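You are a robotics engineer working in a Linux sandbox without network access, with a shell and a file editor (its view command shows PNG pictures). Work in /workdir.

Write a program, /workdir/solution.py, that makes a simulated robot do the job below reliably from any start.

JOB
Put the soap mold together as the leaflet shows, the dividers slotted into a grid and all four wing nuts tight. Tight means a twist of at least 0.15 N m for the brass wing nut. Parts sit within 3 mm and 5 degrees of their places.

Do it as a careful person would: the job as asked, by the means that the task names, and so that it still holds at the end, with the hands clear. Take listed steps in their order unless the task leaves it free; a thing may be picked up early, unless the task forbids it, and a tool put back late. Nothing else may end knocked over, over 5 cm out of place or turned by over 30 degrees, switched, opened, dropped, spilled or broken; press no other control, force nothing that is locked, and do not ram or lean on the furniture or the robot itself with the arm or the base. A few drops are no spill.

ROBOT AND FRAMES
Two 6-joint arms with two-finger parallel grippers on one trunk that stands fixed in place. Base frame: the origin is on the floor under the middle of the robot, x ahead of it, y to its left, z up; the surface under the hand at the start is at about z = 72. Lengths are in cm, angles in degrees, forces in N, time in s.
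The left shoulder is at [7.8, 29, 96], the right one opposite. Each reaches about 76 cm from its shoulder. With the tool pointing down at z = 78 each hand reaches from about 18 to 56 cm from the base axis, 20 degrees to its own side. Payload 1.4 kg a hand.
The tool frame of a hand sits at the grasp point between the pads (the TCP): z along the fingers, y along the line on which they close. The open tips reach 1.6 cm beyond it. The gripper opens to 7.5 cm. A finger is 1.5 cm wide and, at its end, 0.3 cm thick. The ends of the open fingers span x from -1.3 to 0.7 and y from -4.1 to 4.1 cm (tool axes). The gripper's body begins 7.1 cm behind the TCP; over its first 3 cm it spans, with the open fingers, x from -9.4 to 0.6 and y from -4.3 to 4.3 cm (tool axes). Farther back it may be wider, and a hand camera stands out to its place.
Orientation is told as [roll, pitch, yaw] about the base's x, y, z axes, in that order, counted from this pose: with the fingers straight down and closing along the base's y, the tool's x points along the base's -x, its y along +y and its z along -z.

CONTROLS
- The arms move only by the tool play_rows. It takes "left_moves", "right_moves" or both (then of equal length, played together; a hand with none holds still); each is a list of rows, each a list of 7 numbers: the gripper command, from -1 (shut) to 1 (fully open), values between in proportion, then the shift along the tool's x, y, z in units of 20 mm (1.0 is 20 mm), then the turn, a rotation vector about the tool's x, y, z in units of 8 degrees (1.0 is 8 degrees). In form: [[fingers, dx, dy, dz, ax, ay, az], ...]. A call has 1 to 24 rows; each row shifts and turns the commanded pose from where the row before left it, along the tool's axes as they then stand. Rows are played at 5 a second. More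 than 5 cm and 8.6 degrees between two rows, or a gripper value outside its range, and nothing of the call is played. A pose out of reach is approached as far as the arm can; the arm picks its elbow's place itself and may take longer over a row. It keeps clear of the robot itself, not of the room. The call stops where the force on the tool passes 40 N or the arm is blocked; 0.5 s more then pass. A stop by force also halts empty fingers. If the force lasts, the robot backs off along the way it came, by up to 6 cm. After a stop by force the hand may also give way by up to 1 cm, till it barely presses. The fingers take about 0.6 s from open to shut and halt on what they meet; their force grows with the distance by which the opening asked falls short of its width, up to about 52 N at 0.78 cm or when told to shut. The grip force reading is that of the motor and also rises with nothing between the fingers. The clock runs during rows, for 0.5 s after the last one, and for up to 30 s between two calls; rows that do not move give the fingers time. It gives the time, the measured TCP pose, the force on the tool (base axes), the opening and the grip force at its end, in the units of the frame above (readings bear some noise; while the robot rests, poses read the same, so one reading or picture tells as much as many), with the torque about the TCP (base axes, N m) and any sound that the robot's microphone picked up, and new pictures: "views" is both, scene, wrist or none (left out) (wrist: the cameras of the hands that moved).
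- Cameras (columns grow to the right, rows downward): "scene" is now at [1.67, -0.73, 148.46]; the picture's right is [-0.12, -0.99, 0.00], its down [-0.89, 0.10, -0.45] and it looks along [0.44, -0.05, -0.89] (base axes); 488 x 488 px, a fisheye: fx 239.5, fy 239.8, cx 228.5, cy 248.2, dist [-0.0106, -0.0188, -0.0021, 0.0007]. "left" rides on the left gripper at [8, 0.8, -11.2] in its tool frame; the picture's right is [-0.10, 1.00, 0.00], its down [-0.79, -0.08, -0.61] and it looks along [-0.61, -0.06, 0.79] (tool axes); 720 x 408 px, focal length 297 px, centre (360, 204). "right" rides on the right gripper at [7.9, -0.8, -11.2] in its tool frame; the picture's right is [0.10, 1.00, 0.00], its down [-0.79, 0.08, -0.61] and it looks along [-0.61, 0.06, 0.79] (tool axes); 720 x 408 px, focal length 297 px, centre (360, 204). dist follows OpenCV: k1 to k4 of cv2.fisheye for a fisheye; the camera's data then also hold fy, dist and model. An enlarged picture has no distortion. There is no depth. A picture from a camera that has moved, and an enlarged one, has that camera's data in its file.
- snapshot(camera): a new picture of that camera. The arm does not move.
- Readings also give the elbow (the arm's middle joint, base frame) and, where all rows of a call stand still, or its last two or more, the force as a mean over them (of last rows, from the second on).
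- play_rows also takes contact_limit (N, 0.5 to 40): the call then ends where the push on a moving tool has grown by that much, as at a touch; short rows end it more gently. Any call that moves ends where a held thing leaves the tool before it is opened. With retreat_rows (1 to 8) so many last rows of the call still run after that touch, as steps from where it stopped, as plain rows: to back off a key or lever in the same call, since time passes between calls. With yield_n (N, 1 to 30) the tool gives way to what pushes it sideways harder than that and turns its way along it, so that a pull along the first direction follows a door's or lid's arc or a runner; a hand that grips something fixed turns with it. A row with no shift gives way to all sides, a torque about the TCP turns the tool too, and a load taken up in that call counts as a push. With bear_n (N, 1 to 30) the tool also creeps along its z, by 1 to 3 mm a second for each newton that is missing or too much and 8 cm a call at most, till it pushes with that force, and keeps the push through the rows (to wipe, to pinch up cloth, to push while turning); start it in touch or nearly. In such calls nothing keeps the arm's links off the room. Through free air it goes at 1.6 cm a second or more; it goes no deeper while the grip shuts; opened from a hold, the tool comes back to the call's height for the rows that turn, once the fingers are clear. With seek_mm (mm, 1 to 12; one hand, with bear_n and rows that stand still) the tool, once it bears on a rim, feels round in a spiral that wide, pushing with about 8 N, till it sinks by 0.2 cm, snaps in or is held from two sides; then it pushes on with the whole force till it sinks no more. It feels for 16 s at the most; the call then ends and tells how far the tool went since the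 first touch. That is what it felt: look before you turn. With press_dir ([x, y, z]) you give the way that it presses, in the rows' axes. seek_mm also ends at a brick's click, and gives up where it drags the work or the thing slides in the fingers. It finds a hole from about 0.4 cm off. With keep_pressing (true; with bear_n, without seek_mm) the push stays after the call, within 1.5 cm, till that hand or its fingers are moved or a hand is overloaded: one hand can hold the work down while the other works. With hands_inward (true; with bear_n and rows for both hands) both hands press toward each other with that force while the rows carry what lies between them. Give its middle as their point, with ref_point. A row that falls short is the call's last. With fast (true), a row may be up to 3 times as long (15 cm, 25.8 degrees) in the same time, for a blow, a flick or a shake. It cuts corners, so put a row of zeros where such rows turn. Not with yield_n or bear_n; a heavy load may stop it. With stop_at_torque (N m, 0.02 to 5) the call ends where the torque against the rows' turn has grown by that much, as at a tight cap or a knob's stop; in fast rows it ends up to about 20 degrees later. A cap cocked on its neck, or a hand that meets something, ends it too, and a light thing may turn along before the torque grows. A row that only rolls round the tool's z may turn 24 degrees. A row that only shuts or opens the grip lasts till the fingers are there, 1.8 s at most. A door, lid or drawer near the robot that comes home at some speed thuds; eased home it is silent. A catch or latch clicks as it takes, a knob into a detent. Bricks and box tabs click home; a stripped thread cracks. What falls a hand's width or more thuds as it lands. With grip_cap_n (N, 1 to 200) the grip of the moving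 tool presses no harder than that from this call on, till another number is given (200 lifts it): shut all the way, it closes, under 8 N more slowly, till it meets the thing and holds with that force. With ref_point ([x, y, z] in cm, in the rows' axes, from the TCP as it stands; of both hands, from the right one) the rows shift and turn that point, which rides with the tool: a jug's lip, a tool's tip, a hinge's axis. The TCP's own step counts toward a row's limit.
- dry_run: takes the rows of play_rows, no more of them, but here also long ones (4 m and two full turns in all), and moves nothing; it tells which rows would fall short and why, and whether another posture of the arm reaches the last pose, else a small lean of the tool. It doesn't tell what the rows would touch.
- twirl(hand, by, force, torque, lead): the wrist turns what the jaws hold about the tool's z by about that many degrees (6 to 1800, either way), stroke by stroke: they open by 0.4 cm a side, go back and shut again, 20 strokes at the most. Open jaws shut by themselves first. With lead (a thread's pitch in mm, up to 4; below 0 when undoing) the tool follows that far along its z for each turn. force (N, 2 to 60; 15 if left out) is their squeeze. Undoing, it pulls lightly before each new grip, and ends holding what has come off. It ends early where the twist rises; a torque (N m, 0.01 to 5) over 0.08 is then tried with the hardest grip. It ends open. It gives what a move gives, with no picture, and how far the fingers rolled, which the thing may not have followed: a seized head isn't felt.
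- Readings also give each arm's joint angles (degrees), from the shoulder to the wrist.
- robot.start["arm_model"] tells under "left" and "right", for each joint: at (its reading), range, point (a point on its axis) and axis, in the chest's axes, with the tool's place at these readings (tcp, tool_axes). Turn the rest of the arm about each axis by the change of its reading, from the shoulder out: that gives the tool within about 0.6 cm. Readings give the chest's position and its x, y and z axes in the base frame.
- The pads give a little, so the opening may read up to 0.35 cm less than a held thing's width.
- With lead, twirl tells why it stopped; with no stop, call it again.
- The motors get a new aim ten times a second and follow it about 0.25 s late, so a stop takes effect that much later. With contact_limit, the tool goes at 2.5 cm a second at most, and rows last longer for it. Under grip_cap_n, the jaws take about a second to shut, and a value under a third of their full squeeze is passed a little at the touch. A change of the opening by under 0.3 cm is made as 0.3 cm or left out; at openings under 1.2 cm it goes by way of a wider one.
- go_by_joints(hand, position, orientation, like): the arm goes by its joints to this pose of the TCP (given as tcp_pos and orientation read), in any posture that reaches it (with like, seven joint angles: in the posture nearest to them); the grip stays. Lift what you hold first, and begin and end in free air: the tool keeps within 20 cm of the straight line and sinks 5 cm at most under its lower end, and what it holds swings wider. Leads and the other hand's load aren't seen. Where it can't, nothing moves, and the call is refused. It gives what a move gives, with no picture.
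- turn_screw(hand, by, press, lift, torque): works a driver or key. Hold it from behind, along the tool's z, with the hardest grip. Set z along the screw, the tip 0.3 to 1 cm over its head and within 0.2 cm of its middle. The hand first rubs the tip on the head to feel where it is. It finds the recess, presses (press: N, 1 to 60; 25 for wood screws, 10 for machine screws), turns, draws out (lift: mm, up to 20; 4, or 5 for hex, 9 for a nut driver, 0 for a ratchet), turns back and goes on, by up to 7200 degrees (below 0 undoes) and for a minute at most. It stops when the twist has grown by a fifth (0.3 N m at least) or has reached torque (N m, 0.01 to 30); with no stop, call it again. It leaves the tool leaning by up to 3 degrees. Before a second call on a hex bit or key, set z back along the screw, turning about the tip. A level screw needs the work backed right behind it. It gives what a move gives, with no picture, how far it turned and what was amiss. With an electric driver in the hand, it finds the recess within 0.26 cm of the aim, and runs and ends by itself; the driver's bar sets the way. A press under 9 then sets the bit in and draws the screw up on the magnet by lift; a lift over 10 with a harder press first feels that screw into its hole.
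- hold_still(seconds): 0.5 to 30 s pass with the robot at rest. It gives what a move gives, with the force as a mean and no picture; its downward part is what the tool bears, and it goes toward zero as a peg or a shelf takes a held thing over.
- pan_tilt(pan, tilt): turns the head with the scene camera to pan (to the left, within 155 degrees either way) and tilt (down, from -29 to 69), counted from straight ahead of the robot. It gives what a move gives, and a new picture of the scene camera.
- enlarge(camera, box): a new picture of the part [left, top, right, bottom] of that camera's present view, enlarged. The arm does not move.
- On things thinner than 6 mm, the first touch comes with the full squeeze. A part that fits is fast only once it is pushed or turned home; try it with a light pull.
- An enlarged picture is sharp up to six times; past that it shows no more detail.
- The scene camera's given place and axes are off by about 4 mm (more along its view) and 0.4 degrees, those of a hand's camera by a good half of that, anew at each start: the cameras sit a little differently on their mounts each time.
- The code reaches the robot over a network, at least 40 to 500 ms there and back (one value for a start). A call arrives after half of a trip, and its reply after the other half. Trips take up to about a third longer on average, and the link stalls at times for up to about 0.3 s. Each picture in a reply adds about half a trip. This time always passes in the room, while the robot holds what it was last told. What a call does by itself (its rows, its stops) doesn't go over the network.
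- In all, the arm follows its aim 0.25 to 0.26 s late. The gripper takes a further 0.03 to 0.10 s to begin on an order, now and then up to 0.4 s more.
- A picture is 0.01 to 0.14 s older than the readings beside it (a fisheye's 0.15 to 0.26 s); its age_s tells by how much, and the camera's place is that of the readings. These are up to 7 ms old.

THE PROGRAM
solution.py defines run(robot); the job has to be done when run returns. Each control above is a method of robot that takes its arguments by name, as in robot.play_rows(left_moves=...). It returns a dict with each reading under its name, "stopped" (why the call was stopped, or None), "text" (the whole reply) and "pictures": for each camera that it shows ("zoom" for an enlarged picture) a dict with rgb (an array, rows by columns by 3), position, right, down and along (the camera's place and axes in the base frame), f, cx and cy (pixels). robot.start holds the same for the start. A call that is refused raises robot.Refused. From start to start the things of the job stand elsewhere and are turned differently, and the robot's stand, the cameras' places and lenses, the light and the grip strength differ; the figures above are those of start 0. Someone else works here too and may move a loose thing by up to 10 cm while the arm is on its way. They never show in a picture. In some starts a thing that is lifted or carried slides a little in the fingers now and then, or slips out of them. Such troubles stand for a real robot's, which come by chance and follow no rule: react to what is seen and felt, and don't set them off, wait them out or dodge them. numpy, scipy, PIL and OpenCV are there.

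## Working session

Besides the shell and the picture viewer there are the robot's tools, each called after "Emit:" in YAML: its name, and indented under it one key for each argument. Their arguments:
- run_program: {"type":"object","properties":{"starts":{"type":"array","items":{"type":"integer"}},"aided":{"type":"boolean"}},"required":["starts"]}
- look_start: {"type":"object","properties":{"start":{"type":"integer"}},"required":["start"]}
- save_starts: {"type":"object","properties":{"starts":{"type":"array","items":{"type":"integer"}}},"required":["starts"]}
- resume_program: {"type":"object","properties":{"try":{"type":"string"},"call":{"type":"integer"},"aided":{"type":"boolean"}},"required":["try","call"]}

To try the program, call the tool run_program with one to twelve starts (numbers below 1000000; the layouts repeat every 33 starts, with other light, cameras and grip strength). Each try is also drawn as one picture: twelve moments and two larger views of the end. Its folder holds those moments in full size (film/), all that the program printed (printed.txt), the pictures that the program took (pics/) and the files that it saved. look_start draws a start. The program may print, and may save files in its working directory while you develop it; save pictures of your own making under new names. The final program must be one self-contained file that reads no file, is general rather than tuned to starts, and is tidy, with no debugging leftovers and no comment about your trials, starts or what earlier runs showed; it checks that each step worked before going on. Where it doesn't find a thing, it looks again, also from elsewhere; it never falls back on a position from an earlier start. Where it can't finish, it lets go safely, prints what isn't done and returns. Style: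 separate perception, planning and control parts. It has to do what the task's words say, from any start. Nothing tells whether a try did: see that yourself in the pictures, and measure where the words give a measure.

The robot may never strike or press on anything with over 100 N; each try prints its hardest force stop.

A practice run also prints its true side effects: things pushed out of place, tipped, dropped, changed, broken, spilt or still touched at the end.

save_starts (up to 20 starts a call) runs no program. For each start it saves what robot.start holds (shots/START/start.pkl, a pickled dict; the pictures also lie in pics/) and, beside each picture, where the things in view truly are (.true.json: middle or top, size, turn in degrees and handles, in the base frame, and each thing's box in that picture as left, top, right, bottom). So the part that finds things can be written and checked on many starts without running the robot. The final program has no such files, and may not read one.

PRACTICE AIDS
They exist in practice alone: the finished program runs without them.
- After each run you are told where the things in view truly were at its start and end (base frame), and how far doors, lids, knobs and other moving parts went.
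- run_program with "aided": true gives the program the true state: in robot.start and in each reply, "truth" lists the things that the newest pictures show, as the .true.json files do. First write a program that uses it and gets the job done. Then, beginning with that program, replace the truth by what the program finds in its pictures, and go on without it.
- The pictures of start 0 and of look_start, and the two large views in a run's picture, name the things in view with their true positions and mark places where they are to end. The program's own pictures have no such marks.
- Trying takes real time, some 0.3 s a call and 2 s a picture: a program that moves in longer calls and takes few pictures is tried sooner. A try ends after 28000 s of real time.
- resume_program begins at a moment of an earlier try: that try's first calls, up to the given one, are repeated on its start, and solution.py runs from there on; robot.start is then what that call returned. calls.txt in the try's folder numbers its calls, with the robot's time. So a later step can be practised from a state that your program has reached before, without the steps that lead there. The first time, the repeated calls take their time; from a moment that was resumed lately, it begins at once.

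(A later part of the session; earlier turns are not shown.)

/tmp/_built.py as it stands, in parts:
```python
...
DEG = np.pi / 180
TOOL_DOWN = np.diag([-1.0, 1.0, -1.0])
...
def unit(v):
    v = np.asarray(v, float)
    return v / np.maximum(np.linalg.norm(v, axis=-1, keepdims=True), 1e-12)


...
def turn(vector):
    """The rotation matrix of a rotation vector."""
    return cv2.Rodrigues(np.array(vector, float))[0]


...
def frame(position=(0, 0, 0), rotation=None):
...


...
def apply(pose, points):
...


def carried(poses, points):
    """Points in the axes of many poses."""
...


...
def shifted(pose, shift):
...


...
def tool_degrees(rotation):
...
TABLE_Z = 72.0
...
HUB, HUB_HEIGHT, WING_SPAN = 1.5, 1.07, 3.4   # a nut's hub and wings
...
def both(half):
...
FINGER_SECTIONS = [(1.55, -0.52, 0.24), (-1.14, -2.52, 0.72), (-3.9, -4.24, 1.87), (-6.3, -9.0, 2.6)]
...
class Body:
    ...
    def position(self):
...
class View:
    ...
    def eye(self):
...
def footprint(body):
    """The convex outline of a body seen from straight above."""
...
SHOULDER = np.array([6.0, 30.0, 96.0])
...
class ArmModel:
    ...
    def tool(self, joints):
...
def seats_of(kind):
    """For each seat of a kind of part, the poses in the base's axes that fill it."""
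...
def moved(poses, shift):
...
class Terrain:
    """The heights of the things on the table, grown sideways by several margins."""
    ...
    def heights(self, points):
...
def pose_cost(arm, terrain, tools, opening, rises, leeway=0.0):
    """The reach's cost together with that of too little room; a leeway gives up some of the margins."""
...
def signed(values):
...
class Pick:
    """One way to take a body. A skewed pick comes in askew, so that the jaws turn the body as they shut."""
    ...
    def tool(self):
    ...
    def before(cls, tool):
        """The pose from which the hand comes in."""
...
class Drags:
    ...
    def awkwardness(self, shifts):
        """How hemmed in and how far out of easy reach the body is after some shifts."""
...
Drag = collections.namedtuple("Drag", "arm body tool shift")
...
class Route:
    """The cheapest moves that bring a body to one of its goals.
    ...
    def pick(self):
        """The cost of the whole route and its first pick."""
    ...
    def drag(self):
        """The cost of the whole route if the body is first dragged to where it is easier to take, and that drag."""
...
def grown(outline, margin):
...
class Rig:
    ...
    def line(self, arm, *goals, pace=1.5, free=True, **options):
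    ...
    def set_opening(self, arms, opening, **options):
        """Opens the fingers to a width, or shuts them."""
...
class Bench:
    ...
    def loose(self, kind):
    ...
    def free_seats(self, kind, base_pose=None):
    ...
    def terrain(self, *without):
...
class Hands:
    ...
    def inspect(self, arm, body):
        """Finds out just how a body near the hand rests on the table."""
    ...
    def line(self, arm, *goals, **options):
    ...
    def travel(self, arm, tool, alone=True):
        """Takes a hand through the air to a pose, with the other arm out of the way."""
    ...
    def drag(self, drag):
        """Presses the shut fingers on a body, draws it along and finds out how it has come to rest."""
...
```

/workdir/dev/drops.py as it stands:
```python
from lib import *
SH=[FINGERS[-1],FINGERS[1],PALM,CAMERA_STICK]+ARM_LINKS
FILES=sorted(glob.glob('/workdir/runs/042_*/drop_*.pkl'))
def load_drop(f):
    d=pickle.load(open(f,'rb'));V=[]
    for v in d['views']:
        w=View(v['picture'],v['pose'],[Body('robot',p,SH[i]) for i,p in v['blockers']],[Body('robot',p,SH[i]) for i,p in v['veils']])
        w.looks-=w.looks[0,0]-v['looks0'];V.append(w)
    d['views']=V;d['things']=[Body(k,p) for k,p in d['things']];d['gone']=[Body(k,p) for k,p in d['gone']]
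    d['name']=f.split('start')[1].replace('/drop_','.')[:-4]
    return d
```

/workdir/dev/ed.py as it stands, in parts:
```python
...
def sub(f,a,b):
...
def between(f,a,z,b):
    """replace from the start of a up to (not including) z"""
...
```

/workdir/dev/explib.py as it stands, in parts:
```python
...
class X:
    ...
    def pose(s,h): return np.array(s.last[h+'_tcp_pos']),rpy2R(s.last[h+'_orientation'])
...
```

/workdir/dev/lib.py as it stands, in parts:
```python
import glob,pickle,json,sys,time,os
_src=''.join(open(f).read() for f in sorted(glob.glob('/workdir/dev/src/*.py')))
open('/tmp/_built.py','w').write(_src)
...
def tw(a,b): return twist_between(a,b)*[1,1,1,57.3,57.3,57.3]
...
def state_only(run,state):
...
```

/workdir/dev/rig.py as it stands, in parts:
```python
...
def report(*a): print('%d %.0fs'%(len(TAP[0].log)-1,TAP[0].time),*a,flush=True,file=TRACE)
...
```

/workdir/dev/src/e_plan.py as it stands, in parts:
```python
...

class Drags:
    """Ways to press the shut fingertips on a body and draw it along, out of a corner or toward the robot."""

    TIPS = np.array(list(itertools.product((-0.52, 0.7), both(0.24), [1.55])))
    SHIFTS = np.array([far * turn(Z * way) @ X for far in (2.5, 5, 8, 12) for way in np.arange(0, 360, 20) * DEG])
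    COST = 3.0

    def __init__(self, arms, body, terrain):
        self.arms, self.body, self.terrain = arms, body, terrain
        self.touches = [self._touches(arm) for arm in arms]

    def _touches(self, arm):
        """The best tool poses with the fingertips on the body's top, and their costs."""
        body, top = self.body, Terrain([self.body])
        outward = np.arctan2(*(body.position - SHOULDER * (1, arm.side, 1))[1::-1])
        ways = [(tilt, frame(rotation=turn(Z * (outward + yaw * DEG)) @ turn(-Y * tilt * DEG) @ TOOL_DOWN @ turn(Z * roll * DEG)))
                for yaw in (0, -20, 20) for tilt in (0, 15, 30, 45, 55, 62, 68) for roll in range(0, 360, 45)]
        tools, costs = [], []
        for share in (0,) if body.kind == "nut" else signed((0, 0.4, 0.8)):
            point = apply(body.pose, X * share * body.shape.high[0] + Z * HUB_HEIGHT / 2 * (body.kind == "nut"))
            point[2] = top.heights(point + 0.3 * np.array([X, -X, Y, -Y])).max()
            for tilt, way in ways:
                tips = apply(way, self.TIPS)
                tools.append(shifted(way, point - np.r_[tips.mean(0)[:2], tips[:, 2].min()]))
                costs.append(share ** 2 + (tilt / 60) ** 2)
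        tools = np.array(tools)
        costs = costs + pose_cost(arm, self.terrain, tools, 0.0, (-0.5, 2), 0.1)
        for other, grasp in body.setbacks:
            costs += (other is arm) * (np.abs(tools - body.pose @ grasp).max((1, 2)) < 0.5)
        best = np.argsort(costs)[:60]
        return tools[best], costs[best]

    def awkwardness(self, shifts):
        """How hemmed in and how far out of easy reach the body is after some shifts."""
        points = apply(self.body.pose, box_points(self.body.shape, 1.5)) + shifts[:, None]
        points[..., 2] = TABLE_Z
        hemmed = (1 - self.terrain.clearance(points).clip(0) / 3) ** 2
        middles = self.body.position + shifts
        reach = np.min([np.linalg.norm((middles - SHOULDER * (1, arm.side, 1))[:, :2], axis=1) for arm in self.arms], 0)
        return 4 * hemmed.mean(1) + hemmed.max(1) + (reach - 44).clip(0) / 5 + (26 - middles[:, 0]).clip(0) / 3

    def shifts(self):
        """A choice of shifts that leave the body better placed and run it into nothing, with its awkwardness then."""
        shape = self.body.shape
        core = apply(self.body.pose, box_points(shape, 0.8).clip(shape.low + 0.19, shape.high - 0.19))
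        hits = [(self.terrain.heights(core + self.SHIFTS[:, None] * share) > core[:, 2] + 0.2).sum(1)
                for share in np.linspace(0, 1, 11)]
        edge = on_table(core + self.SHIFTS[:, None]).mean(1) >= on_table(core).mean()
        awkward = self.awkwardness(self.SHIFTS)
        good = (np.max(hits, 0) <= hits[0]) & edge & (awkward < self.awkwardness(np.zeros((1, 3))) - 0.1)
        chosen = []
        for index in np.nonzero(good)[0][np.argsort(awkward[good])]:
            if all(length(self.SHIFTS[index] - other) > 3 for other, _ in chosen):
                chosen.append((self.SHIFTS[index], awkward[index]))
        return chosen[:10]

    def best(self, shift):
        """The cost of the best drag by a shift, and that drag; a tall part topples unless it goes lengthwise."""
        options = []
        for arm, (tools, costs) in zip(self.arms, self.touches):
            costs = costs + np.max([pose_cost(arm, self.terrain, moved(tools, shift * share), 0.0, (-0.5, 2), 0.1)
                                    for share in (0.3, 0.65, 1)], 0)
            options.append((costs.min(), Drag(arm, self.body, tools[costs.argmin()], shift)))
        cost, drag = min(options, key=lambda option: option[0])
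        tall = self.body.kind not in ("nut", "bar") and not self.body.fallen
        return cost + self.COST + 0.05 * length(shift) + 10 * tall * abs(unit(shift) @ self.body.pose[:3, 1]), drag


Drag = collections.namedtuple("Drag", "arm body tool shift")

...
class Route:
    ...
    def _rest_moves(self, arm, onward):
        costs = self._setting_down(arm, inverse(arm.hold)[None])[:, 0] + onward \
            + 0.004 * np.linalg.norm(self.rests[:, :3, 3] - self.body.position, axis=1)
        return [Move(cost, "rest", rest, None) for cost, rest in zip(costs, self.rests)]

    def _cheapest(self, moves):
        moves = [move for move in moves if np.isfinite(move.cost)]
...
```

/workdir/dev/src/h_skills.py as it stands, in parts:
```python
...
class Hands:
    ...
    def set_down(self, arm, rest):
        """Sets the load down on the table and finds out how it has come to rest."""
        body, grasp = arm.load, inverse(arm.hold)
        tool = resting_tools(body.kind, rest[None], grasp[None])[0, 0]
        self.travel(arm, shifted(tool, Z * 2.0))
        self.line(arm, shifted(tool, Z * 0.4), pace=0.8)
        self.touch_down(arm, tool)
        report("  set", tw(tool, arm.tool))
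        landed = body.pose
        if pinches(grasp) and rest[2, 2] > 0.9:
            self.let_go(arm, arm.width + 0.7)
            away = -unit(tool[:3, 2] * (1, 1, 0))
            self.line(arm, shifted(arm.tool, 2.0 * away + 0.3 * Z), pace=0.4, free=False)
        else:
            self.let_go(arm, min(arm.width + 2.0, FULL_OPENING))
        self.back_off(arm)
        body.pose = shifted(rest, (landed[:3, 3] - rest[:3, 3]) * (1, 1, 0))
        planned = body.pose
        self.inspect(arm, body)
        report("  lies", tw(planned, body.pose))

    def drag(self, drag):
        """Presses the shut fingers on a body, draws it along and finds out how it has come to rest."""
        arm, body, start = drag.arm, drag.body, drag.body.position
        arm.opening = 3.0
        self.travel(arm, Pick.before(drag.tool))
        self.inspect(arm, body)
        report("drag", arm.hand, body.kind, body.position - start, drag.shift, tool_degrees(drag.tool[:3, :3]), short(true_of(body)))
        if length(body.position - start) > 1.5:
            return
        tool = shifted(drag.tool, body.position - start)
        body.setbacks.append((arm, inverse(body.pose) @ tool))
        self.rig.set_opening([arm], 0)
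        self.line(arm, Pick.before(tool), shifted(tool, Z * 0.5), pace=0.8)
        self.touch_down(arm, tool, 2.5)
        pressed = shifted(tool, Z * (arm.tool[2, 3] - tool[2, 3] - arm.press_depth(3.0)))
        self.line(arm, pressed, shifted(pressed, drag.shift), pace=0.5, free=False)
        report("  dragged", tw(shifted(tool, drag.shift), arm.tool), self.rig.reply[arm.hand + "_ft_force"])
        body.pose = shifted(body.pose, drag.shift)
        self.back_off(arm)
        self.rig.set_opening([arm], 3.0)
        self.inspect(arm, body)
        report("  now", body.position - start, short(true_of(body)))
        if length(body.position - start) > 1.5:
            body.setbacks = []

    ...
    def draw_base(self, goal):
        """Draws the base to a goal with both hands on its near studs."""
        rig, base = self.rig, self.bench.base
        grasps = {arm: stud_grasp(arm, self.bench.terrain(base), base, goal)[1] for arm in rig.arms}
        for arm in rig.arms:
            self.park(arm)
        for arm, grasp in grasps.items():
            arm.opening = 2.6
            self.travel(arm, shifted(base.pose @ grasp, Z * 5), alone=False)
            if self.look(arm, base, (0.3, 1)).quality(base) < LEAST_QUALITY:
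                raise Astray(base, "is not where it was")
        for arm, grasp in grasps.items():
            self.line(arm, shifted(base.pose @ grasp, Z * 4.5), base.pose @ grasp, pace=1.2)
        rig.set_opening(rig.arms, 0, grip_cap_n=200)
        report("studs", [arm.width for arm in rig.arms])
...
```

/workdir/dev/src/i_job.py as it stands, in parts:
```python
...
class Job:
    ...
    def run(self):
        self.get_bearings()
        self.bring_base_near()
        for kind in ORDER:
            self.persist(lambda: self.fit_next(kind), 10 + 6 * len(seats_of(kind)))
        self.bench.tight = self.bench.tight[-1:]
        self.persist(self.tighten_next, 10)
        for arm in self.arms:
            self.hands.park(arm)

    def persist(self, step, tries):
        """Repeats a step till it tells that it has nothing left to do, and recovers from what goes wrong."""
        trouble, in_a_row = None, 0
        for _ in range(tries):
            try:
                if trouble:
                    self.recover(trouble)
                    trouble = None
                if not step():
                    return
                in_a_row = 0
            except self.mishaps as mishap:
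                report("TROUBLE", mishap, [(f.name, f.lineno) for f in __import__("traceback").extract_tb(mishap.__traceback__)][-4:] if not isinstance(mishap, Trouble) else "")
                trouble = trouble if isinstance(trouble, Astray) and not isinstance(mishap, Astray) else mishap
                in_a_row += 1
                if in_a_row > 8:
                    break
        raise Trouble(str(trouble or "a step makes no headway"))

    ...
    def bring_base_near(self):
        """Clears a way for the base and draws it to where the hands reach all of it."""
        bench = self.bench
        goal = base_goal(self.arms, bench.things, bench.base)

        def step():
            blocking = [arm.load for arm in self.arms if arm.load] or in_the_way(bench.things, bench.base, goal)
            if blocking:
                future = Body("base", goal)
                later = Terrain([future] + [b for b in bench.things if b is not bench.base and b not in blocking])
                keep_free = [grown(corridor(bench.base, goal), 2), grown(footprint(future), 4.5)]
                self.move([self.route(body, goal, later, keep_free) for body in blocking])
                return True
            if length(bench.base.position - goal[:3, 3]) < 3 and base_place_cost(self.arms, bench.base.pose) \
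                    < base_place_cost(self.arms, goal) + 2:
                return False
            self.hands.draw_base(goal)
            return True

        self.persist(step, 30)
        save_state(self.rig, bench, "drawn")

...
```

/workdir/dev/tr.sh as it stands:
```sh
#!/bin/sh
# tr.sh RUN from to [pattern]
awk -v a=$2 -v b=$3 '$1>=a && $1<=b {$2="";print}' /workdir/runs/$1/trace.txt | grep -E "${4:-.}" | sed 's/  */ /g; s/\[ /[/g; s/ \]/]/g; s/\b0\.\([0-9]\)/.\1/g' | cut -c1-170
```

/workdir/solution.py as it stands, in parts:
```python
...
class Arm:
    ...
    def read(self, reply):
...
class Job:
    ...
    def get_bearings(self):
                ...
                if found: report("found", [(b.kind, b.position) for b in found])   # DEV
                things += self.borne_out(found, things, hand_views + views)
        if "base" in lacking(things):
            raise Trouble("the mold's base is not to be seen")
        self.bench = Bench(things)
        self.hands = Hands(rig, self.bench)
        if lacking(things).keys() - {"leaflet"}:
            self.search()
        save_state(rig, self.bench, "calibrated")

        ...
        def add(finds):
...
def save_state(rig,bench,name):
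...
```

```bash
cd /workdir; sh dev/tr.sh 044_start45 585 905 'plan|drag|now|TROUBLE|take|shut' | grep -v "or drag" | cut -c1-125 | awk 'NR<12 || NR>30'; sh dev/tr.sh 044_start49 560 615 'plan|drag|now|TROUBLE|take|shut'| cut -c1-125;  sh dev/tr.sh 044_start79 95 125 'plan|drag|now|TROUBLE|take|shut'| cut -c1-125; grep -n "def nut_shape" -A22 dev/src/b_models.py; grep -n "^HUB\|^NUT_\|FINGER_SECTIONS =" -A1 dev/src/*.py
```

```text
590 shut 1.28 [.22 -.34 .17]
592 TROUBLE the nut did not come to sit well in the fingers
597 plan nut 2.58 [57.99 -41.9 72.74]
601 take right nut [-.05 .31 -.07 -19.27 -3.08 -8.79] skew [0. 0. 0.]
601 TROUBLE a path leaves the arm's reach
602 plan nut 7.48 [57.94 -41.6 72.67]
605 drag right nut [.09 -.28 0.] [-7.52 2.74 0.] [-10.73 -10.55 33.4] ([58.8, -42.1, 72.7], 85.0, 90)
609 dragged [-0. -.08 -1.24 .1 .09 -.18] [5.1, -.3, -2.3]
613 TROUBLE the nut is not where it was
622 plan nut 8.67 [57.99 -42.31 73.13]
626 take right nut [.23 .38 0. 0. 0. -1.55] skew [2.4 -29.9 0.]
763 shut .9 [.08 .19 -.1]
774 plan nut 1.0 [57.1 -43.08 72.01]
777 take right nut [-.12 -.11 0. 0. 0. -.28] skew [0. 0. 0.]
782 shut 1.36 [.04 .02 -.01]
795 plan nut 14.13 [69.21 8.84 72.75]
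800 drag left nut [.15 -.36 -.03] [-11.28 -4.1 0.] [35.26 -30. -93.25] ([68.3, 8.6, 72.7], -94.0, 90)
805 dragged [.44 .04 -1.02 -.21 -.06 .32] [4.4, -1.0, -2.5]
809 TROUBLE the nut is not where it was
815 plan nut 14.57 [69.31 8.27 72.72]
819 drag left nut [.12 -.31 -.02] [-12. 0. 0.] [35.26 -30. -93.68] ([68.3, 8.2, 72.7], -99.0, 90)
824 dragged [.17 -.19 -.9 .26 -.35 -.36] [6.3, -1.7, -5.3]
828 TROUBLE the nut is not where it was
834 plan nut 10.31 [64.16 8.47 73.13]
838 take left nut [.1 -.19 0. -0. 0. -3.33] skew [9.85 -28.7 29.31]
845 shut .0 [-1.01 .15 -.65]
847 TROUBLE the nut did not come to sit well in the fingers
853 plan nut 9.15 [63.66 8.8 72.71]
857 drag left nut [.01 .03 -.03] [-7.52 2.74 0.] [-30. 0. 69.81] ([64.5, 8.6, 72.7], -91.0, 90)
861 dragged [-0. .01 -1.09 .05 .05 .08] [3.5, -.9, -1.9]
865 TROUBLE the nut is not where it was
871 plan nut inf [63.55 8.98 72.01]
875 drag left nut [-.02 -.16 0.] [-9.19 7.71 0.] [22.21 -20.7 -89.17] ([63.3, 8.8, 73.0], -114.0, 0)
880 dragged [.56 -.09 -1.03 -.08 -1.21 .31] [4.9, -1.3, -3.1]
884 TROUBLE the nut is not where it was
889 plan nut inf [64.05 8.79 72.01]
894 drag left nut [.1 -.3 0.] [-9.19 7.71 0.] [22.21 -20.7 -89.17] ([63.8, 8.6, 73.0], -126.0, 0)
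899 dragged [1.17 -.65 -.31 -.77 -2.74 -.32] [5.7, -1.8, -1.4]
903 now [-8.88 7.18 0.] ([55.0, 15.9, 73.0], -157.0, 0)
903 plan nut 1.01 [55.17 15.98 72.01]
560 shut 1.38 [-.02 -.07 -0.]
572 plan nut 10.01 [68.31 -3.13 72.74]
572 or drag 7.65
576 drag right nut [.26 .3 .01] [-11.28 -4.1 0.] [-35.26 -30. 98.06] ([69.4, -3.9, 72.7], 76.0, 90)
581 dragged [.05 -.02 -1.11 -.29 .22 -.06] [3.8, .2, -1.7]
585 TROUBLE the nut is not where it was
591 plan nut 9.61 [68.8 -3.23 73.13]
591 or drag 8.11
595 drag right nut [.09 .19 0.] [-12. 0. 0.] [-35.26 -30. 97.82] ([69.4, -4.4, 72.6], 54.0, 120)
600 dragged [.04 -.09 -1.39 .07 -0. .19] [3.6, 1.3, -2.6]
604 TROUBLE the nut is not where it was
610 plan nut 8.57 [68.34 -3.11 72.74]
615 take right nut [.23 .22 .13 16.63 -9.77 2.19] skew [0. 0. -15.]
97 plan nut 9.4 [37.36 15.4 73.13]
97 or drag 5.5
102 drag left nut [-.02 -.04 0.] [-8. 0. 0.] [0. 0. -114.96] ([37.7, 16.1, 72.6], 137.0, 120)
106 dragged [.12 -.05 -.45 -.09 -.12 .1] [2.9, -2.0, -.9]
110 TROUBLE the nut is not where it was
116 plan nut 2.57 [36.82 15.23 72.73]
119 take left nut [-.04 -.04 -.01 -8.44 -10.11 -2.89] skew [0. 0. 0.]
124 shut .9 [-.19 .08 -.05]
139:def nut_shape():
140-    """The origin is the middle of the hub's underside; the wings spread along x and rise along z."""
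141-    wing = [(0.7, 0.3), (1.5, 0.7), (WING_SPAN / 2, 1.53), (1.33, 1.9), (0.62, 1.03)]
142-    return Shape([round_solid(0, 0, [(0, HUB / 2), (0.95, HUB / 2), (HUB_HEIGHT, 0.63)], BRASS, sides=16),
143-                  round_solid(0, 0, [(HUB_HEIGHT, 0.33), (HUB_HEIGHT + 0.01, 0.33)], UNKNOWN, decal=1),
144-                  round_solid(0, 0, [(-0.01, 0.39), (0, 0.39)], UNKNOWN, decal=-1)]
145-                 + [slab([(side * x, z) for x, z in wing], both(0.15), BRASS) for side in both(1)],
146-                 spacing=0.1)
147-
148-
149-def rack_shape(half_x, half_y, rail_x):
150-    """A divider holder; its dividers run along x."""
151-    return Shape([box(both(half_x), both(half_y), (0, RACK_FLOOR), RACK)]
152-                 + [box((x - 0.6, x + 0.6), both(half_y), (RACK_FLOOR, 2.0), RACK) for x in both(rail_x)])
153-
154-
155-SHAPES = {
156-    "base": base_shape(),
157-    "long wall": long_wall_shape(),
158-    "short wall": short_wall_shape(),
159-    "white divider": divider_shape(10.9, GREEN_PLACES, 1, WHITE),
160-    "green divider": divider_shape(7.1, WHITE_PLACES, -1, GREEN),
161-    "bar": bar_shape(),
dev/src/b_models.py:9:NUT_SEAT = PLATE[2] + WALL_HEIGHT + BAR_HEIGHT
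dev/src/b_models.py-10-HOLE_SIDE = 0.3                       # a long wall's holes lie this far behind its middle
--
dev/src/b_models.py:14:HUB, HUB_HEIGHT, WING_SPAN = 1.5, 1.07, 3.4   # a nut's hub and wings
dev/src/b_models.py-15-
--
dev/src/b_models.py:173:FINGER_SECTIONS = [(1.55, -0.52, 0.24), (-1.14, -2.52, 0.72), (-3.9, -4.24, 1.87), (-6.3, -9.0, 2.6)]
dev/src/b_models.py-174-
--
dev/src/c_vision2.py:185:NUT_LYING, NUT_NOSED = turn(X * 90 * DEG), turn(X * 121 * DEG)      # on its side, and tipped onto its wings
dev/src/c_vision2.py-186-
--
dev/src/e_plan.py:22:NUT_TOPPLE = 33 * DEG          # a nut that is set down leaning this much falls onto its foot
dev/src/e_plan.py-23-SPINS = np.array([flat(0, 0, 0, yaw) for yaw in np.arange(0, 360, 4) * DEG])
--
dev/src/e_plan.py:229:HUB_GRASP = GRASPS["nut"][3]          # it leans so that the wrist stays over the nut as the hand turns
dev/src/e_plan.py-230-
```

```bash
cd /workdir; sh dev/tr.sh 044_start47 606 800 'plan|lies|true|TROUBLE|take|held|set ' | cut -c1-120 | head -50; sh dev/tr.sh 044_start85 575 600 | cut -c1-120 | tail -8
```

```text
607 TROUBLE the nut has slipped out of the fingers
612 plan nut 2.6 [51.71 -36.69 72.73]
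615 take right nut [.15 -.15 0. -1.89 18.34 2.37] skew [0. 0. 0.]
624 held .52 [-.61 -.24 -.03 -2.08 .8 18.66] ([51.4, -38.7, 74.7], -177.0, 91)
627 set [.22 -.06 -.23 -.18 -.4 -.59]
632 lies [-.25 -.56 .69 80.32 40.27 33.1]
632 true ([48.8, -42.6, 72.7], -130.0, 90)
632 plan nut 2.5 [47.96 -40.64 72.7]
635 take right nut [.74 -.38 .02 12.35 -13.46 2.41] skew [0. 0. 0.]
640 held .4 [.39 -.11 .07 .46 -3.68 -16.41] ([49.0, -42.7, 74.5], -128.0, 90)
643 set [.18 -.07 -.13 -.43 -.68 -.3]
648 lies [.72 -1.08 1.12 73.84 96.15 -8.98]
648 true ([49.3, -42.7, 72.6], -137.0, 120)
648 plan nut 3.42 [48.92 -41.17 73.13]
653 take right nut [.08 -.08 0. 0. -0. -1.25] skew [0. 0. 0.]
662 held .41 [.04 .07 .05 1.13 -.27 .27] ([49.2, -42.6, 74.0], -137.0, 120)
666 set [.29 -.05 -.1 -.16 -.8 -.12]
671 lies [-.09 -.74 1.12 117.36 33.36 18.88]
671 true ([48.8, -43.1, 72.6], -151.0, 120)
671 plan nut 2.75 [48.22 -40.79 73.13]
674 take right nut [.6 -.62 0. 0. 0. -2.17] skew [0. 0. 0.]
683 held .54 [-.07 -.05 .01 -.83 -.03 .27] ([48.2, -42.8, 73.6], -151.0, 124)
687 set [.14 -.13 -.23 -.36 -.81 -.54]
692 lies [-.28 -.54 1.12 102.38 65.71 15.12]
692 true ([49.1, -42.8, 72.6], -138.0, 120)
692 plan nut 3.11 [47.87 -40.69 73.13]
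696 take right nut [.69 -.52 0. -0. 0. -4.34] skew [0. 0. 0.]
705 held .75 [-.02 .17 -0. 2.2 -.66 -.54] ([48.9, -42.9, 74.1], -138.0, 118)
709 set [.2 -.1 -.17 -.14 -.41 .13]
714 lies [.11 -.44 .7 64.3 65.79 39.92]
714 true ([49.4, -42.1, 72.7], -111.0, 90)
714 plan nut 2.5 [48.32 -40.54 72.71]
718 take right nut [.38 -.11 0. 10.16 -4.17 -1.08] skew [0. 0. 0.]
724 held .37 [.1 -.15 .04 .17 1.29 -10.2] ([49.6, -42.0, 74.7], -111.0, 92)
727 set [.39 .06 -.1 -.23 -.38 -.15]
732 lies [.82 -.94 1.12 60.48 104.81 .02]
732 true ([49.8, -42.2, 72.6], -120.0, 120)
732 plan nut 7.58 [49.22 -40.89 73.13]
736 take right nut [-.4 -.33 0. 0. -0. .77] skew [-7.49 -12.99 0.]
747 set [.19 -.13 -.1 -.4 -1.11 -.13]
752 lies [1.52 .13 1.12 50.77 109.96 6.23]
752 true ([50.4, -40.9, 72.6], -108.0, 120)
752 plan nut 7.71 [49.73 -40.01 73.13]
755 take right nut [-.37 -.25 0. -0. -0. 2.22] skew [-6.85 -13.39 -14.91]
766 set [.31 -.16 -.09 -.29 -.84 -0.]
771 lies [1.74 .1 1.12 36.95 115.86 14.67]
771 true ([50.8, -40.8, 72.6], -93.0, 120)
771 plan nut 8.32 [50.07 -40.06 73.13]
775 take right nut [-.37 .42 0. 0. -0. 2.33] skew [.56 -15.03 14.91]
786 set [.09 -.22 -0. -.42 -.81 -.59]
585 true ([53.8, -1.3, 73.0], -80.0, 0)
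585 plan nut 1.47 [53.77 -.92 72.01]
592 inspect .47
592 take right nut [.02 .29 0. 0. 0. .24] skew [0. 0. 0.]
592 TROUBLE a path leaves the arm's reach
593 plan nut 2.34 [53.79 -.63 72.01]
597 inspect .5
597 take right nut [.17 -.05 0. 0. 0. -1.43] skew [0. 0. 0.]
```

```bash
cd /workdir; sed -n 1,16p dev/src/b_models.py; grep -n "def long_wall_shape" -A32 dev/src/b_models.py | cut -d- -f2-; grep -n "^class Body" -A22 dev/src/b_models.py | cut -d- -f2-
```

```text
# ======================================================================================
# Models of the kit and of the gripper, as unions of convex solids
# ======================================================================================

TABLE_Z = 72.0
PLATE = np.array([20.9, 28.9, 2.4])
STUD_X, STUD_Y, STUD_TOP = 8.6, 11.3, 9.65
WALL_HEIGHT, DIVIDER_HEIGHT, BAR_HEIGHT = 5.0, 4.4, 1.2
NUT_SEAT = PLATE[2] + WALL_HEIGHT + BAR_HEIGHT
HOLE_SIDE = 0.3                       # a long wall's holes lie this far behind its middle
WHITE_PLACES = (-2.467, 2.467)
GREEN_PLACES = (-6.48, -2.16, 2.16, 6.48)
RACK_PITCH, RACK_FLOOR = 4.2, 0.8
HUB, HUB_HEIGHT, WING_SPAN = 1.5, 1.07, 3.4   # a nut's hub and wings

TABLE, PINE, OAK, RACK, DARK, GREEN, WHITE, SHEET, LINER, BRASS, STEEL, HOLE, FINGER, ROBOT, UNKNOWN = range(15)
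102:def long_wall_shape():
    h, cut, near, far = WALL_HEIGHT / 2, 0.12, STUD_Y - 0.74, STUD_Y + 0.74
    solids = [box(both(13.4), (-0.6, 1.1), both(h), PINE),
              slab(panel(-near, near, -h, h, [cut] * 4), (-1.1, -0.6), PINE),
              slab(panel(far, 13.4, -h, h, [cut, 0, 0, cut]), (-1.1, -0.6), PINE),
              slab(panel(-13.4, -far, -h, h, [0, cut, cut, 0]), (-1.1, -0.6), PINE)]
    solids += [round_solid(x, HOLE_SIDE, [(h, 0.33), (h + 0.01, 0.33)], HOLE, decal=1)
               for x in both(STUD_Y)]
    return Shape(solids)


def short_wall_shape():
    h, cut, lead = WALL_HEIGHT / 2, 0.3, 0.1
    near, far = WHITE_PLACES[1] - 0.25, WHITE_PLACES[1] + 0.25
    return Shape([slab(panel(-7.65, 7.65, -h, h, [cut] * 4), (-0.18, 0.7), PINE),
                  slab(panel(-near, near, -h, h, [lead] * 4), (-0.7, -0.18), PINE),
                  slab(panel(far, 7.65, -h, h, [lead, cut, cut, lead]), (-0.7, -0.18), PINE),
                  slab(panel(-7.65, -far, -h, h, [cut, lead, lead, cut]), (-0.7, -0.18), PINE)])


def divider_shape(half, slots, up, material):
    """A divider whose slots open upward (up = 1) or downward (up = -1)."""
    h, cut, lead = DIVIDER_HEIGHT / 2, 0.25, 0.2
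    stops = [-half] + [x + side for x in slots for side in both(0.24)] + [half]
    outlines = [panel(-half, half, -h, -0.05, [cut, cut, 0, 0])]
    outlines += [panel(a, b, -0.05, h, [0, 0, cut if b == half else lead, cut if a == -half else lead])
                 for a, b in zip(stops[::2], stops[1::2])]
    return Shape([slab([(x, up * z) for x, z in outline], both(0.2), material) for outline in outlines], short=1.6)


def bar_shape():
    h = BAR_HEIGHT / 2
    return Shape([box(both(9.9), both(1.0), both(h), DARK)]
191:class Body:
    """A thing in the room with its believed pose."""

    def __init__(self, kind, pose, shape=None):
        self.kind, self.pose = kind, pose
        self.shape = shape or SHAPES[kind]
        self.setbacks = []                # the arms and grasps with which handling it has failed

    @property
    def position(self):
        return self.pose[:3, 3]

    @property
    def fallen(self):
        """Whether it is a wall, a divider or a bar that does not stand upright."""
        return self.kind != "nut" and self.pose[2, 2] < 0.998


def gripper_bodies(tool, width):
    return [Body("robot", tool @ frame((0, side * width / 2, 0)), FINGERS[side]) for side in both(1)] \
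        + [Body("robot", tool, PALM)]
```

```bash
cd /workdir; python3 - <<'E'
import re,glob,numpy as np
# taps per kind over the last two full batches
import collections
R=collections.defaultdict(list)
for d in sorted(glob.glob('runs/040_*')+glob.glob('runs/044_*')):
    t=0
    for l in open(d+'/trace.txt'):
        w=l.split()
        if len(w)<3: continue
        if w[2]=='tap': t+=1
        elif w[2]=='FITTED': R[w[3]].append(t);t=0
for k,v in R.items(): print(k,len(v),np.median(v),sorted(v)[-9:])
E
sh dev/tr.sh 044_start85 255 322 'align|tap|home|TROUBLE|FITTED' | cut -c1-130 | awk 'NR<4 || NR>47'
```

```text
long 48 2.0 [3, 4, 4, 6, 6, 6, 7, 16, 84]
short 44 2.0 [9, 11, 13, 16, 18, 34, 47, 48, 48]
white 44 1.0 [2, 2, 2, 2, 8, 9, 10, 10, 10]
green 88 2.0 [3, 3, 3, 3, 3, 3, 4, 4, 4]
bar 43 3.0 [10, 11, 13, 15, 18, 18, 23, 31, 38]
nut 82 2.0 [10, 11, 13, 13, 21, 26, 34, 37, 49]
256 align .69 .69 [-.36 .02 -.07 -.37 .03 -.36] [-.07 .15 1.16] err [-.12 -.1 .1] t0 7.0
257 tap False [.08 -.03 .02 .01] [-.08 .01 -0. .01] [.3 -.05 .11 -.01] -.14 err [-.13 -.08 .11] t1
258 tap False [.05 -.01 .02 0.] [-.05 .03 0. 0.] [.11 -.02 .15 .01] -.13 err [.01 -.04 .05] t1
321 home 0 [-.1 -.04 .25 -.11 -.07 .14] [1.4, .8, 3.6] err [-.09 -.08 .09] t1
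```

```bash
cd /workdir/dev; cat > p.py <<'E'
from ed import *
between('e','class Drags:','    def awkwardness(self','''class Drags:
    """Ways to draw a body along with the fingertips, out of a corner or toward the robot.

    The shut fingers press on a long part; they go down behind a nut, a little open, and sweep it along.
    """

    TIPS = np.array([(x, y, z) for z, back, thick in (FINGER_SECTIONS[0], (0.85, -1.04, 0.36))
                     for x in (back, 0.7) for y in both(thick)])
    SHIFTS = np.array([far * turn(Z * way) @ X for far in (2.5, 5, 8, 12) for way in np.arange(0, 360, 20) * DEG])
    COST = 3.0

    def __init__(self, arms, body, terrain):
        self.arms, self.body, self.terrain = arms, body, terrain
        self.opening = 0.8 if body.kind == "nut" else 0.0
        self.tips = self.TIPS + np.sign(self.TIPS) * Y * self.opening / 2
        self.top = Terrain([body])

    def _ways(self, arm):
        """Turns of the tool that lean away from an arm's shoulder, and their costs."""
        outward = np.arctan2(*(self.body.position - SHOULDER * (1, arm.side, 1))[1::-1])
        angles = np.array(list(itertools.product((0, -20, 20), (0, 15, 30, 45, 55, 62, 68), range(0, 360, 45)))) * DEG
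        ways = [frame(rotation=turn(Z * (outward + yaw)) @ turn(-Y * tilt) @ TOOL_DOWN @ turn(Z * roll))
                for yaw, tilt, roll in angles]
        return np.array(ways), angles[:, 1] ** 2

    def _pressing(self, ways):
        """Tool poses with the lowest part of the fingertips on the body's top, for places along it, and their costs."""
        tips = carried(ways, self.tips)
        weights = np.exp(-tips[..., 2:] / 0.1)
        lowest = np.column_stack([((tips * weights).sum(1) / weights.sum(1))[:, :2], tips[..., 2].min(1)])
        shares = np.array(signed((0, 0.4, 0.8)))
        points = apply(self.body.pose, np.outer(shares * self.body.shape.high[0], X))
        points[:, 2] = self.top.heights(points[:, None] + 0.3 * np.array([X, -X, Y, -Y])).max(1)
        return np.array([moved(ways, point - lowest) for point in points]), shares[:, None] ** 2

    def _sweeping(self, ways, ahead):
        """Tool poses with the fingertips on the table behind the body; it costs if they meet it with a corner."""
        axes = np.array([ahead, np.cross(Z, ahead), Z])
        middle = apply(self.body.pose, Z * HUB_HEIGHT / 2)
        outline = (apply(self.body.pose, np.vstack([solid.corners for solid in self.body.shape.solids])) - middle) @ axes.T
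        rear = outline[np.abs(outline[:, 1]) < 0.9, 0].min()
        tips = carried(ways, self.tips) @ axes.T
        front = np.column_stack([tips[..., 0].max(1), tips[:, :4, 1].mean(1), tips[..., 2].min(1)])
        tools = moved(ways, np.r_[middle[:2], TABLE_Z + 0.05] + (X * (rear - 0.2) - front) @ axes)
        return tools[None], 0.5 * (ways[:, :3, 1] @ ahead) ** 2

    def _touches(self, arm, shift):
        """The best tool poses from which to draw the body by a shift, and their costs."""
        ways, leaning = self._ways(arm)
        tools, costs = self._sweeping(ways, unit(shift)) if self.opening else self._pressing(ways)
        tools, costs = tools.reshape(-1, 4, 4), (costs + leaning).ravel()
        costs += pose_cost(arm, self.terrain, tools, self.opening, (-0.5, 2), 0.1)
        for other, grasp in self.body.setbacks:
            costs += (other is arm) * (np.abs(tools - self.body.pose @ grasp).max((1, 2)) < 0.5)
        best = np.argsort(costs)[:60]
        return tools[best], costs[best]

''')
sub('e','''        for arm, (tools, costs) in zip(self.arms, self.touches):
            costs = costs + np.max([pose_cost(arm, self.terrain, moved(tools, shift * share), 0.0, (-0.5, 2), 0.1)
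                                    for share in (0.3, 0.65, 1)], 0)
            options.append((costs.min(), Drag(arm, self.body, tools[costs.argmin()], shift)))''','''        for arm in self.arms:
            tools, costs = self._touches(arm, shift)
            costs += np.max([pose_cost(arm, self.terrain, moved(tools, shift * share), self.opening, (-0.5, 2), 0.1)
                             for share in (0.3, 0.65, 1)], 0)
            options.append((costs.min(), Drag(arm, self.body, tools[costs.argmin()], self.opening, shift)))''')
sub('e','"arm body tool shift"','"arm body tool opening shift"')
sub('h','''        self.rig.set_opening([arm], 0)
        self.line(arm, Pick.before(tool), shifted(tool, Z * 0.5), pace=0.8)''','''        self.rig.set_opening([arm], drag.opening)
        self.line(arm, shifted(tool, Z * 2.5), shifted(tool, Z * 0.5), pace=0.8)''')
sub('h','"""Presses the shut fingers on a body, draws it along and finds out how it has come to rest."""','"""Draws a body along with the fingertips and finds out how it has come to rest."""')
sub('h','''        self.travel(arm, Pick.before(drag.tool))
        self.inspect(arm, body)
        report("drag"''','''        self.travel(arm, Pick.before(shifted(drag.tool, Z * 1.5)))
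        self.inspect(arm, body)
        report("drag"''')
sub('b','''        self.setbacks = []                # the arms and grasps with which handling it has failed
''','''        self.setbacks = []                # the arms and grasps with which handling it has failed
        self.bad_rests = []               # the places at which it has not come to rest as it was set down
''')
sub('h','''        report("  lies", tw(planned, body.pose))
''','''        report("  lies", tw(planned, body.pose))
        if abs(body.pose[2, 2] - rest[2, 2]) > 0.7:
            body.bad_rests.append(rest[:3, 3])
''')
sub('e','''            + 0.004 * np.linalg.norm(self.rests[:, :3, 3] - self.body.position, axis=1)
''','''            + 0.004 * np.linalg.norm(self.rests[:, :3, 3] - self.body.position, axis=1)
        for place in self.body.bad_rests:
            costs += 0.5 * (np.linalg.norm(self.rests[:, :3, 3] - place, axis=1) < 10)
''')
sub('i','10 + 6 * len(seats_of(kind))','12 + 14 * len(seats_of(kind))')
sub('i','in_a_row > 8','in_a_row > 11')
sub('i','self.persist(step, 30)','self.persist(step, 50)')
E
python3 p.py; cat t55.py | head -30; grep -n "def state_only" -A12 lib.py; ls ../runs/044_start37/state_0[67]* ../runs/044_start45/state_07* ../runs/044_start49/state_05*
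```

```text
from drops import *
from multiprocessing import Pool
cv2.setNumThreads(1)
def one(f):
    d=load_drop(f);kind=d['kind']
    if kind=='nut' or d['name']=='74.2': return None
    run=f.split('/')[-2];n=int(glob.glob(os.path.dirname(f)+'/state_*drop'+d['name'][-1]+'.pkl')[0].split('state_')[1][:4])
    rig,bench=state_only(run,n)
    for a in rig.arms: a.trim=np.eye(4)
    V=d['views'];known=bench.things+[b for b in d['gone'] if b.position[1]<70]
    q,b=identify_fallen(V[3:],kind,known,TableMap(V[:3]),Terrain(known),np.array(d['truth']['centre']))
    t0=time.time()
    r=Route(rig.arms,b,sum(bench.free_seats(kind),[]),Terrain(bench.things),None,[grown(footprint(bench.base),3)])
    c,p=r.pick();t1=time.time();s='%s %s up%.1f z%.1f: %.1f'%(d['name'],kind[:7],b.pose[2,2],b.position[2],c)
    if c>9:
        c2,g=r.drag();s+=' drag %.1f %s (%.0f+%.0fs)'%(c2,g and g.shift[:2].round(),t1-t0,time.time()-t1)
    return s if c>3 else None
if __name__=='__main__':
    print('\n'.join(r for r in Pool(2).map(one,FILES,1) if r))
105:def state_only(run,state):
106-    src=open('/workdir/dev/rig.py').read();i=src.index('def load_state');j=src.index('job_run=run')
107-    exec(src[i:j],globals())
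108-    class R: start=None
109-    return load_state(R(),pickle.load(open(glob.glob('/workdir/runs/%s/state_%04d*'%(run,state))[0],'rb')))
../runs/044_start45/state_0794_nut.pkl
../runs/044_start45/state_0795_tight.pkl
../runs/044_start49/state_0509_nut.pkl
../runs/044_start49/state_0510_tight.pkl
../runs/044_start49/state_0534_nut.pkl
../runs/044_start49/state_0535_tight.pkl
../runs/044_start49/state_0571_nut.pkl
../runs/044_start49/state_0572_tight.pklls: cannot access '../runs/044_start37/state_0[67]*': No such file or directory
```

```bash
cd /workdir/dev; ls ../runs/044_start37/ | grep "state_0[5-9]" | tr '\n' ' '; cat > t56.py <<'E'
from lib import *
import time
for run,n in (('044_start37',int(sorted(glob.glob('/workdir/runs/044_start37/state_05*tight*'))[-1].split('state_')[1][:4])),('044_start45',795),('044_start49',572)):
    rig,bench=state_only(run,n)
    for a in rig.arms: a.trim=np.eye(4)
    b=max(bench.loose('nut'),key=lambda b:b.position[0]);p0=b.pose
    for dx in (0,1.5,3):
        b.pose=shifted(p0,X*dx);t0=time.time()
        r=Route(rig.arms,b,sum(bench.free_seats('nut'),[]),bench.terrain(b),None,[grown(footprint(bench.base),3)])
        c,p=r.pick();t1=time.time();c2,g=r.drag()
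        print(run,n,b.position.round(1),'%.1f drag %.1f'%(c,c2),g and (g.arm.hand,g.shift[:2].round(),tool_degrees(g.tool[:3,:3]).round(),(g.tool[:3,3]-b.position).round(1)),'%.0f+%.0fs'%(t1-t0,time.time()-t1))
E
python3 t56.py
```

```text
state_0501_bar.pkl state_0521_nut.pkl state_0522_tight.pkl state_0568_nut.pkl state_0569_tight.pkl state_0935_nut.pkl state_0936_tight.pkl 044_start37 569 [72.6  8.4 72.8] inf drag 8.5 ('left', array([-12.,   0.]), array([-62.,   0.,  92.]), array([ 1.3, -0.5,  0.6])) 2+0s
044_start37 569 [74.1  8.4 72.8] inf drag 9.7 ('left', array([-11.,  -4.]), array([-62.,   0.,  92.]), array([1. , 0.4, 0.6])) 2+0s
044_start37 569 [75.6  8.4 72.8] inf drag inf None 2+0s
044_start45 795 [69.2  8.8 72.8] 14.1 drag 8.8 ('left', array([-11.,  -4.]), array([-45.,   0.,  71.]), array([0.5, 1.2, 0.8])) 2+0s
044_start45 795 [70.7  8.8 72.8] inf drag 37.3 ('left', array([-11.,   4.]), array([ 45., -35., -78.]), array([ 0.2, -0.3,  1. ])) 2+0s
044_start45 795 [72.2  8.8 72.8] inf drag inf None 2+0s
044_start49 572 [68.3 -3.1 72.7] 10.0 drag 8.3 ('right', array([ -6., -10.]), array([ 45.,   0., -87.]), array([1.2, 2.9, 0.9])) 2+0s
044_start49 572 [69.8 -3.1 72.7] inf drag 9.1 ('right', array([-12.,   0.]), array([ 45.,   0., -87.]), array([ 1.4, -0.3,  0.9])) 2+0s
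044_start49 572 [71.3 -3.1 72.7] inf drag inf None 2+0s
```

```bash
cd /workdir/dev; cat > p.py <<'E'
from ed import *
sub('e','''        """Tool poses with the fingertips on the table behind the body; it costs if they meet it with a corner."""''','''        """Tool poses with the fingertips on the table behind the nut, or at least behind its hub, and their costs."""''')
sub('e','''        tools = moved(ways, np.r_[middle[:2], TABLE_Z + 0.05] + (X * (rear - 0.2) - front) @ axes)
        return tools[None], 0.5 * (ways[:, :3, 1] @ ahead) ** 2''','''        tools = [moved(ways, np.r_[middle[:2], TABLE_Z + 0.05] + (X * back - front) @ axes) for back in (rear - 0.2, -0.4)]
        return np.array(tools), np.add.outer((0, 1.5), 0.5 * (ways[:, :3, 1] @ ahead) ** 2)''')
E
python3 p.py; python3 t56.py | cut -c1-150; cat > final.py <<'E'
"""Builds the clean solution.py from dev/src."""
import glob,re,ast,sys
out=[]
for f in sorted(glob.glob('/workdir/dev/src/*.py')):
    for l in open(f).read().rstrip('\n').split('\n'):
        s=l.strip()
        if s.startswith(('report(','save_state(')) or s.endswith('# DEV'): continue
        l=re.sub(r'\b\w+ = (?=.*# BARE$)','',l,1) if l.endswith('# BARE') else l
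        l=re.sub(r'(\.quality\(\w+\))?\s+# BARE$','',l)
        out.append(l)
    out+=['','']
src='\n'.join(out).rstrip('\n')+'\n'
src=re.sub(r'\n{4,}','\n\n\n',src)
tree=ast.parse(src)
for fn in ast.walk(tree):
    if isinstance(fn,ast.FunctionDef):
        st={n.id for n in ast.walk(fn) if isinstance(n,ast.Name) and isinstance(n.ctx,ast.Store)}
        ld={n.id for n in ast.walk(fn) if isinstance(n,ast.Name) and isinstance(n.ctx,ast.Load)}
        un=(st|{a.arg for a in fn.args.args})-ld-{'_','self','cls'}
        if un: print('unused in',fn.name,un)
words=re.findall(r'\w+',src);import collections,builtins
C=collections.Counter(words)
defs=[n.name for n in ast.walk(tree) if isinstance(n,(ast.FunctionDef,ast.ClassDef))]+[t.id for n in tree.body if isinstance(n,ast.Assign) for x in n.targets for t in ast.walk(x) if isinstance(t,ast.Name)]
print('never used:',[d for d in defs if C[d]<2 and not d.startswith('__') and d!='run'])
known=set(dir(builtins))|{n.id for n in ast.walk(tree) if isinstance(n,ast.Name) and isinstance(n.ctx,ast.Store)}|set(defs)|{a.arg for n in ast.walk(tree) if isinstance(n,ast.arguments) for a in n.args+[x for x in(n.vararg,n.kwarg) if x]}|{(a.asname or a.name) for n in ast.walk(tree) if isinstance(n,(ast.Import,ast.ImportFrom)) for a in n.names}|{n.name for n in ast.walk(tree) if isinstance(n,ast.ExceptHandler)}
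print('undefined:',{n.id for n in ast.walk(tree) if isinstance(n,ast.Name)}-known)
print('suspect words:',[w for w in('report','truth','true_of','DEV','pickle','TODO') if C[w]], 'lines',src.count('\n'),'longest',max(map(len,src.split('\n'))))
open(sys.argv[1] if len(sys.argv)>1 else '/workdir/solution.py','w').write(src)
E
python3 final.py /tmp/sol.py; head -30 /tmp/sol.py
```

```text
044_start37 569 [72.6  8.4 72.8] inf drag 8.5 ('left', array([-12.,   0.]), array([-62.,   0.,  92.]), array([ 1.3, -0.5,  0.6])) 2+0s
044_start37 569 [74.1  8.4 72.8] inf drag 9.7 ('left', array([-11.,  -4.]), array([-62.,   0.,  92.]), array([1. , 0.4, 0.6])) 2+0s
044_start37 569 [75.6  8.4 72.8] inf drag inf None 2+0s
044_start45 795 [69.2  8.8 72.8] 14.1 drag 8.8 ('left', array([-11.,  -4.]), array([-45.,   0.,  71.]), array([0.5, 1.2, 0.8])) 2+0s
044_start45 795 [70.7  8.8 72.8] inf drag 37.3 ('left', array([-11.,   4.]), array([ 45., -35., -78.]), array([ 0.2, -0.3,  1. ])) 1+0s
044_start45 795 [72.2  8.8 72.8] inf drag 42.9 ('left', array([-6., 10.]), array([ 45., -35., -78.]), array([-1. , -0.9,  1. ])) 2+0s
044_start49 572 [68.3 -3.1 72.7] 10.0 drag 8.3 ('right', array([ -6., -10.]), array([ 45.,   0., -87.]), array([1.2, 2.9, 0.9])) 2+0s
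044_start49 572 [69.8 -3.1 72.7] inf drag 9.1 ('right', array([-12.,   0.]), array([ 45.,   0., -87.]), array([ 1.4, -0.3,  0.9])) 2+0s
044_start49 572 [71.3 -3.1 72.7] inf drag 43.5 ('right', array([-6., 10.]), array([ 45., -35., -58.]), array([ 0. , -1.5,  1. ])) 2+0sTraceback (most recent call last):
  File "/workdir/dev/final.py", line 14, in <module>
    tree=ast.parse(src)
    return compile(source, filename, mode, flags,
                   _feature_version=feature_version, optimize=optimize)
  File "<unknown>", line 2938
    rig.follow({arm: [arm.joints] for arm in rig.arms}, free=False)
    ^^^
IndentationError: expected an indented block after 'for' statement on line 2937
head: cannot open '/tmp/sol.py' for reading: No such file or directory
```

```bash
cd /workdir/dev; cat > p.py <<'E'
from ed import *
sub('h','''            for arm in rig.arms:
                report("drawn", tw(goal @ holds[arm], arm.tool), rig.reply[arm.hand + "_ft_force"])
''','')
E
python3 p.py; python3 final.py /tmp/sol.py; head -22 /tmp/sol.py
```

```text
unused in __init__ {'count'}
unused in set_down {'planned'}
unused in hand_over {'quality'}
unused in draw_base {'planned', 'match'}
unused in move {'match'}
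never used: ['wrap', 'tool_degrees', 'joints_as_reading']
undefined: set()
suspect words: [] lines 3482 longest 131
"""Assembles the soap mold with two soft arms, steered by the cameras.

Parts of this file: geometry, part models, perception, arm model, planning, control, the job.
Lengths are in cm; angles are in radians unless a name or a comment says degrees.
"""
import collections
import itertools

import cv2
import numpy as np
from scipy import ndimage
from scipy.optimize import least_squares
from scipy.spatial import ConvexHull
from scipy.spatial.transform import Rotation

# ======================================================================================
# Geometry
# ======================================================================================

X, Y, Z = np.eye(3)
DEG = np.pi / 180
TOOL_DOWN = np.diag([-1.0, 1.0, -1.0])
```

```bash
cd /workdir/dev; grep -n "def __init__.*count\|count" src/[bc]*.py | head -8; grep -n "def wrap\|def tool_degrees\|def joints_as_reading" -A4 src/*.py; grep -n "landing" src/h_skills.py src/e_plan.py
```

```text
src/b_models.py:70:    On edges that are shorter than a length, the points count for more.
src/b_models.py:79:                count = max(1, int(round(length(b - a) / spacing * stress)))
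src/b_models.py:80:                for i in range(count):
src/b_models.py:81:                    rows.append(np.r_[a + (b - a) * (i + 0.5) / count, unit(b - a), n1, n2,
src/b_models.py:82:                                      length(b - a) / count * stress, (i * 0.618034 + len(rows) * 1e-9) % 1])
src/b_models.py:167:RACK_HOMES = {kind: [frame((0, (i - (count - 1) / 2) * RACK_PITCH, RACK_FLOOR + DIVIDER_HEIGHT / 2)) for i in range(count)]
src/b_models.py:168:              for kind, count in (("white rack", 2), ("green rack", 4))}
src/c_vision.py:186:        count = len(self.owner)
src/a_geometry.py:38:def wrap(angle):
src/a_geometry.py-39-    return (angle + np.pi) % (2 * np.pi) - np.pi
src/a_geometry.py-40-
src/a_geometry.py-41-
src/a_geometry.py-42-def turn(vector):
--
src/a_geometry.py:108:def tool_degrees(rotation):
src/a_geometry.py-109-    return Rotation.from_matrix(rotation @ TOOL_DOWN).as_euler("xyz", degrees=True)
src/a_geometry.py-110-
src/a_geometry.py-111-
src/a_geometry.py-112-def tool_axes(approach, closing):
--
src/d_arm.py:26:def joints_as_reading(joints, side):
src/d_arm.py-27-    q = joints / DEG
src/d_arm.py-28-    return [-side * q[0], q[1], 0.0, q[2] + 90, q[3] + 90, side * q[4] + 90, side * q[5]]
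src/d_arm.py-29-
src/d_arm.py-30-
src/h_skills.py:448:        landing = np.r_[ends.mean(0), (ends[1] - ends[0]) @ body.pose[:3, 1] / 2]
src/h_skills.py:454:        report("  tap", sunk > enough, aim + search.drift, search.drift, landing, round(sunk, 2), truth_miss(self, arm))
src/h_skills.py:456:            search.missed(aim, landing)
src/h_skills.py:458:            search.landing = aim, landing
src/h_skills.py:483:                search.missed(*search.landing)
src/e_plan.py:717:    def missed(self, aim, landing):
src/e_plan.py:718:        self.weights = self.weights ** 0.98 * (1 - 0.65 * self._nearness(landing, 0.11))
src/e_plan.py:719:        self.heights.append(landing[2])
src/e_plan.py:720:        self.drifts.append(landing - aim)
```

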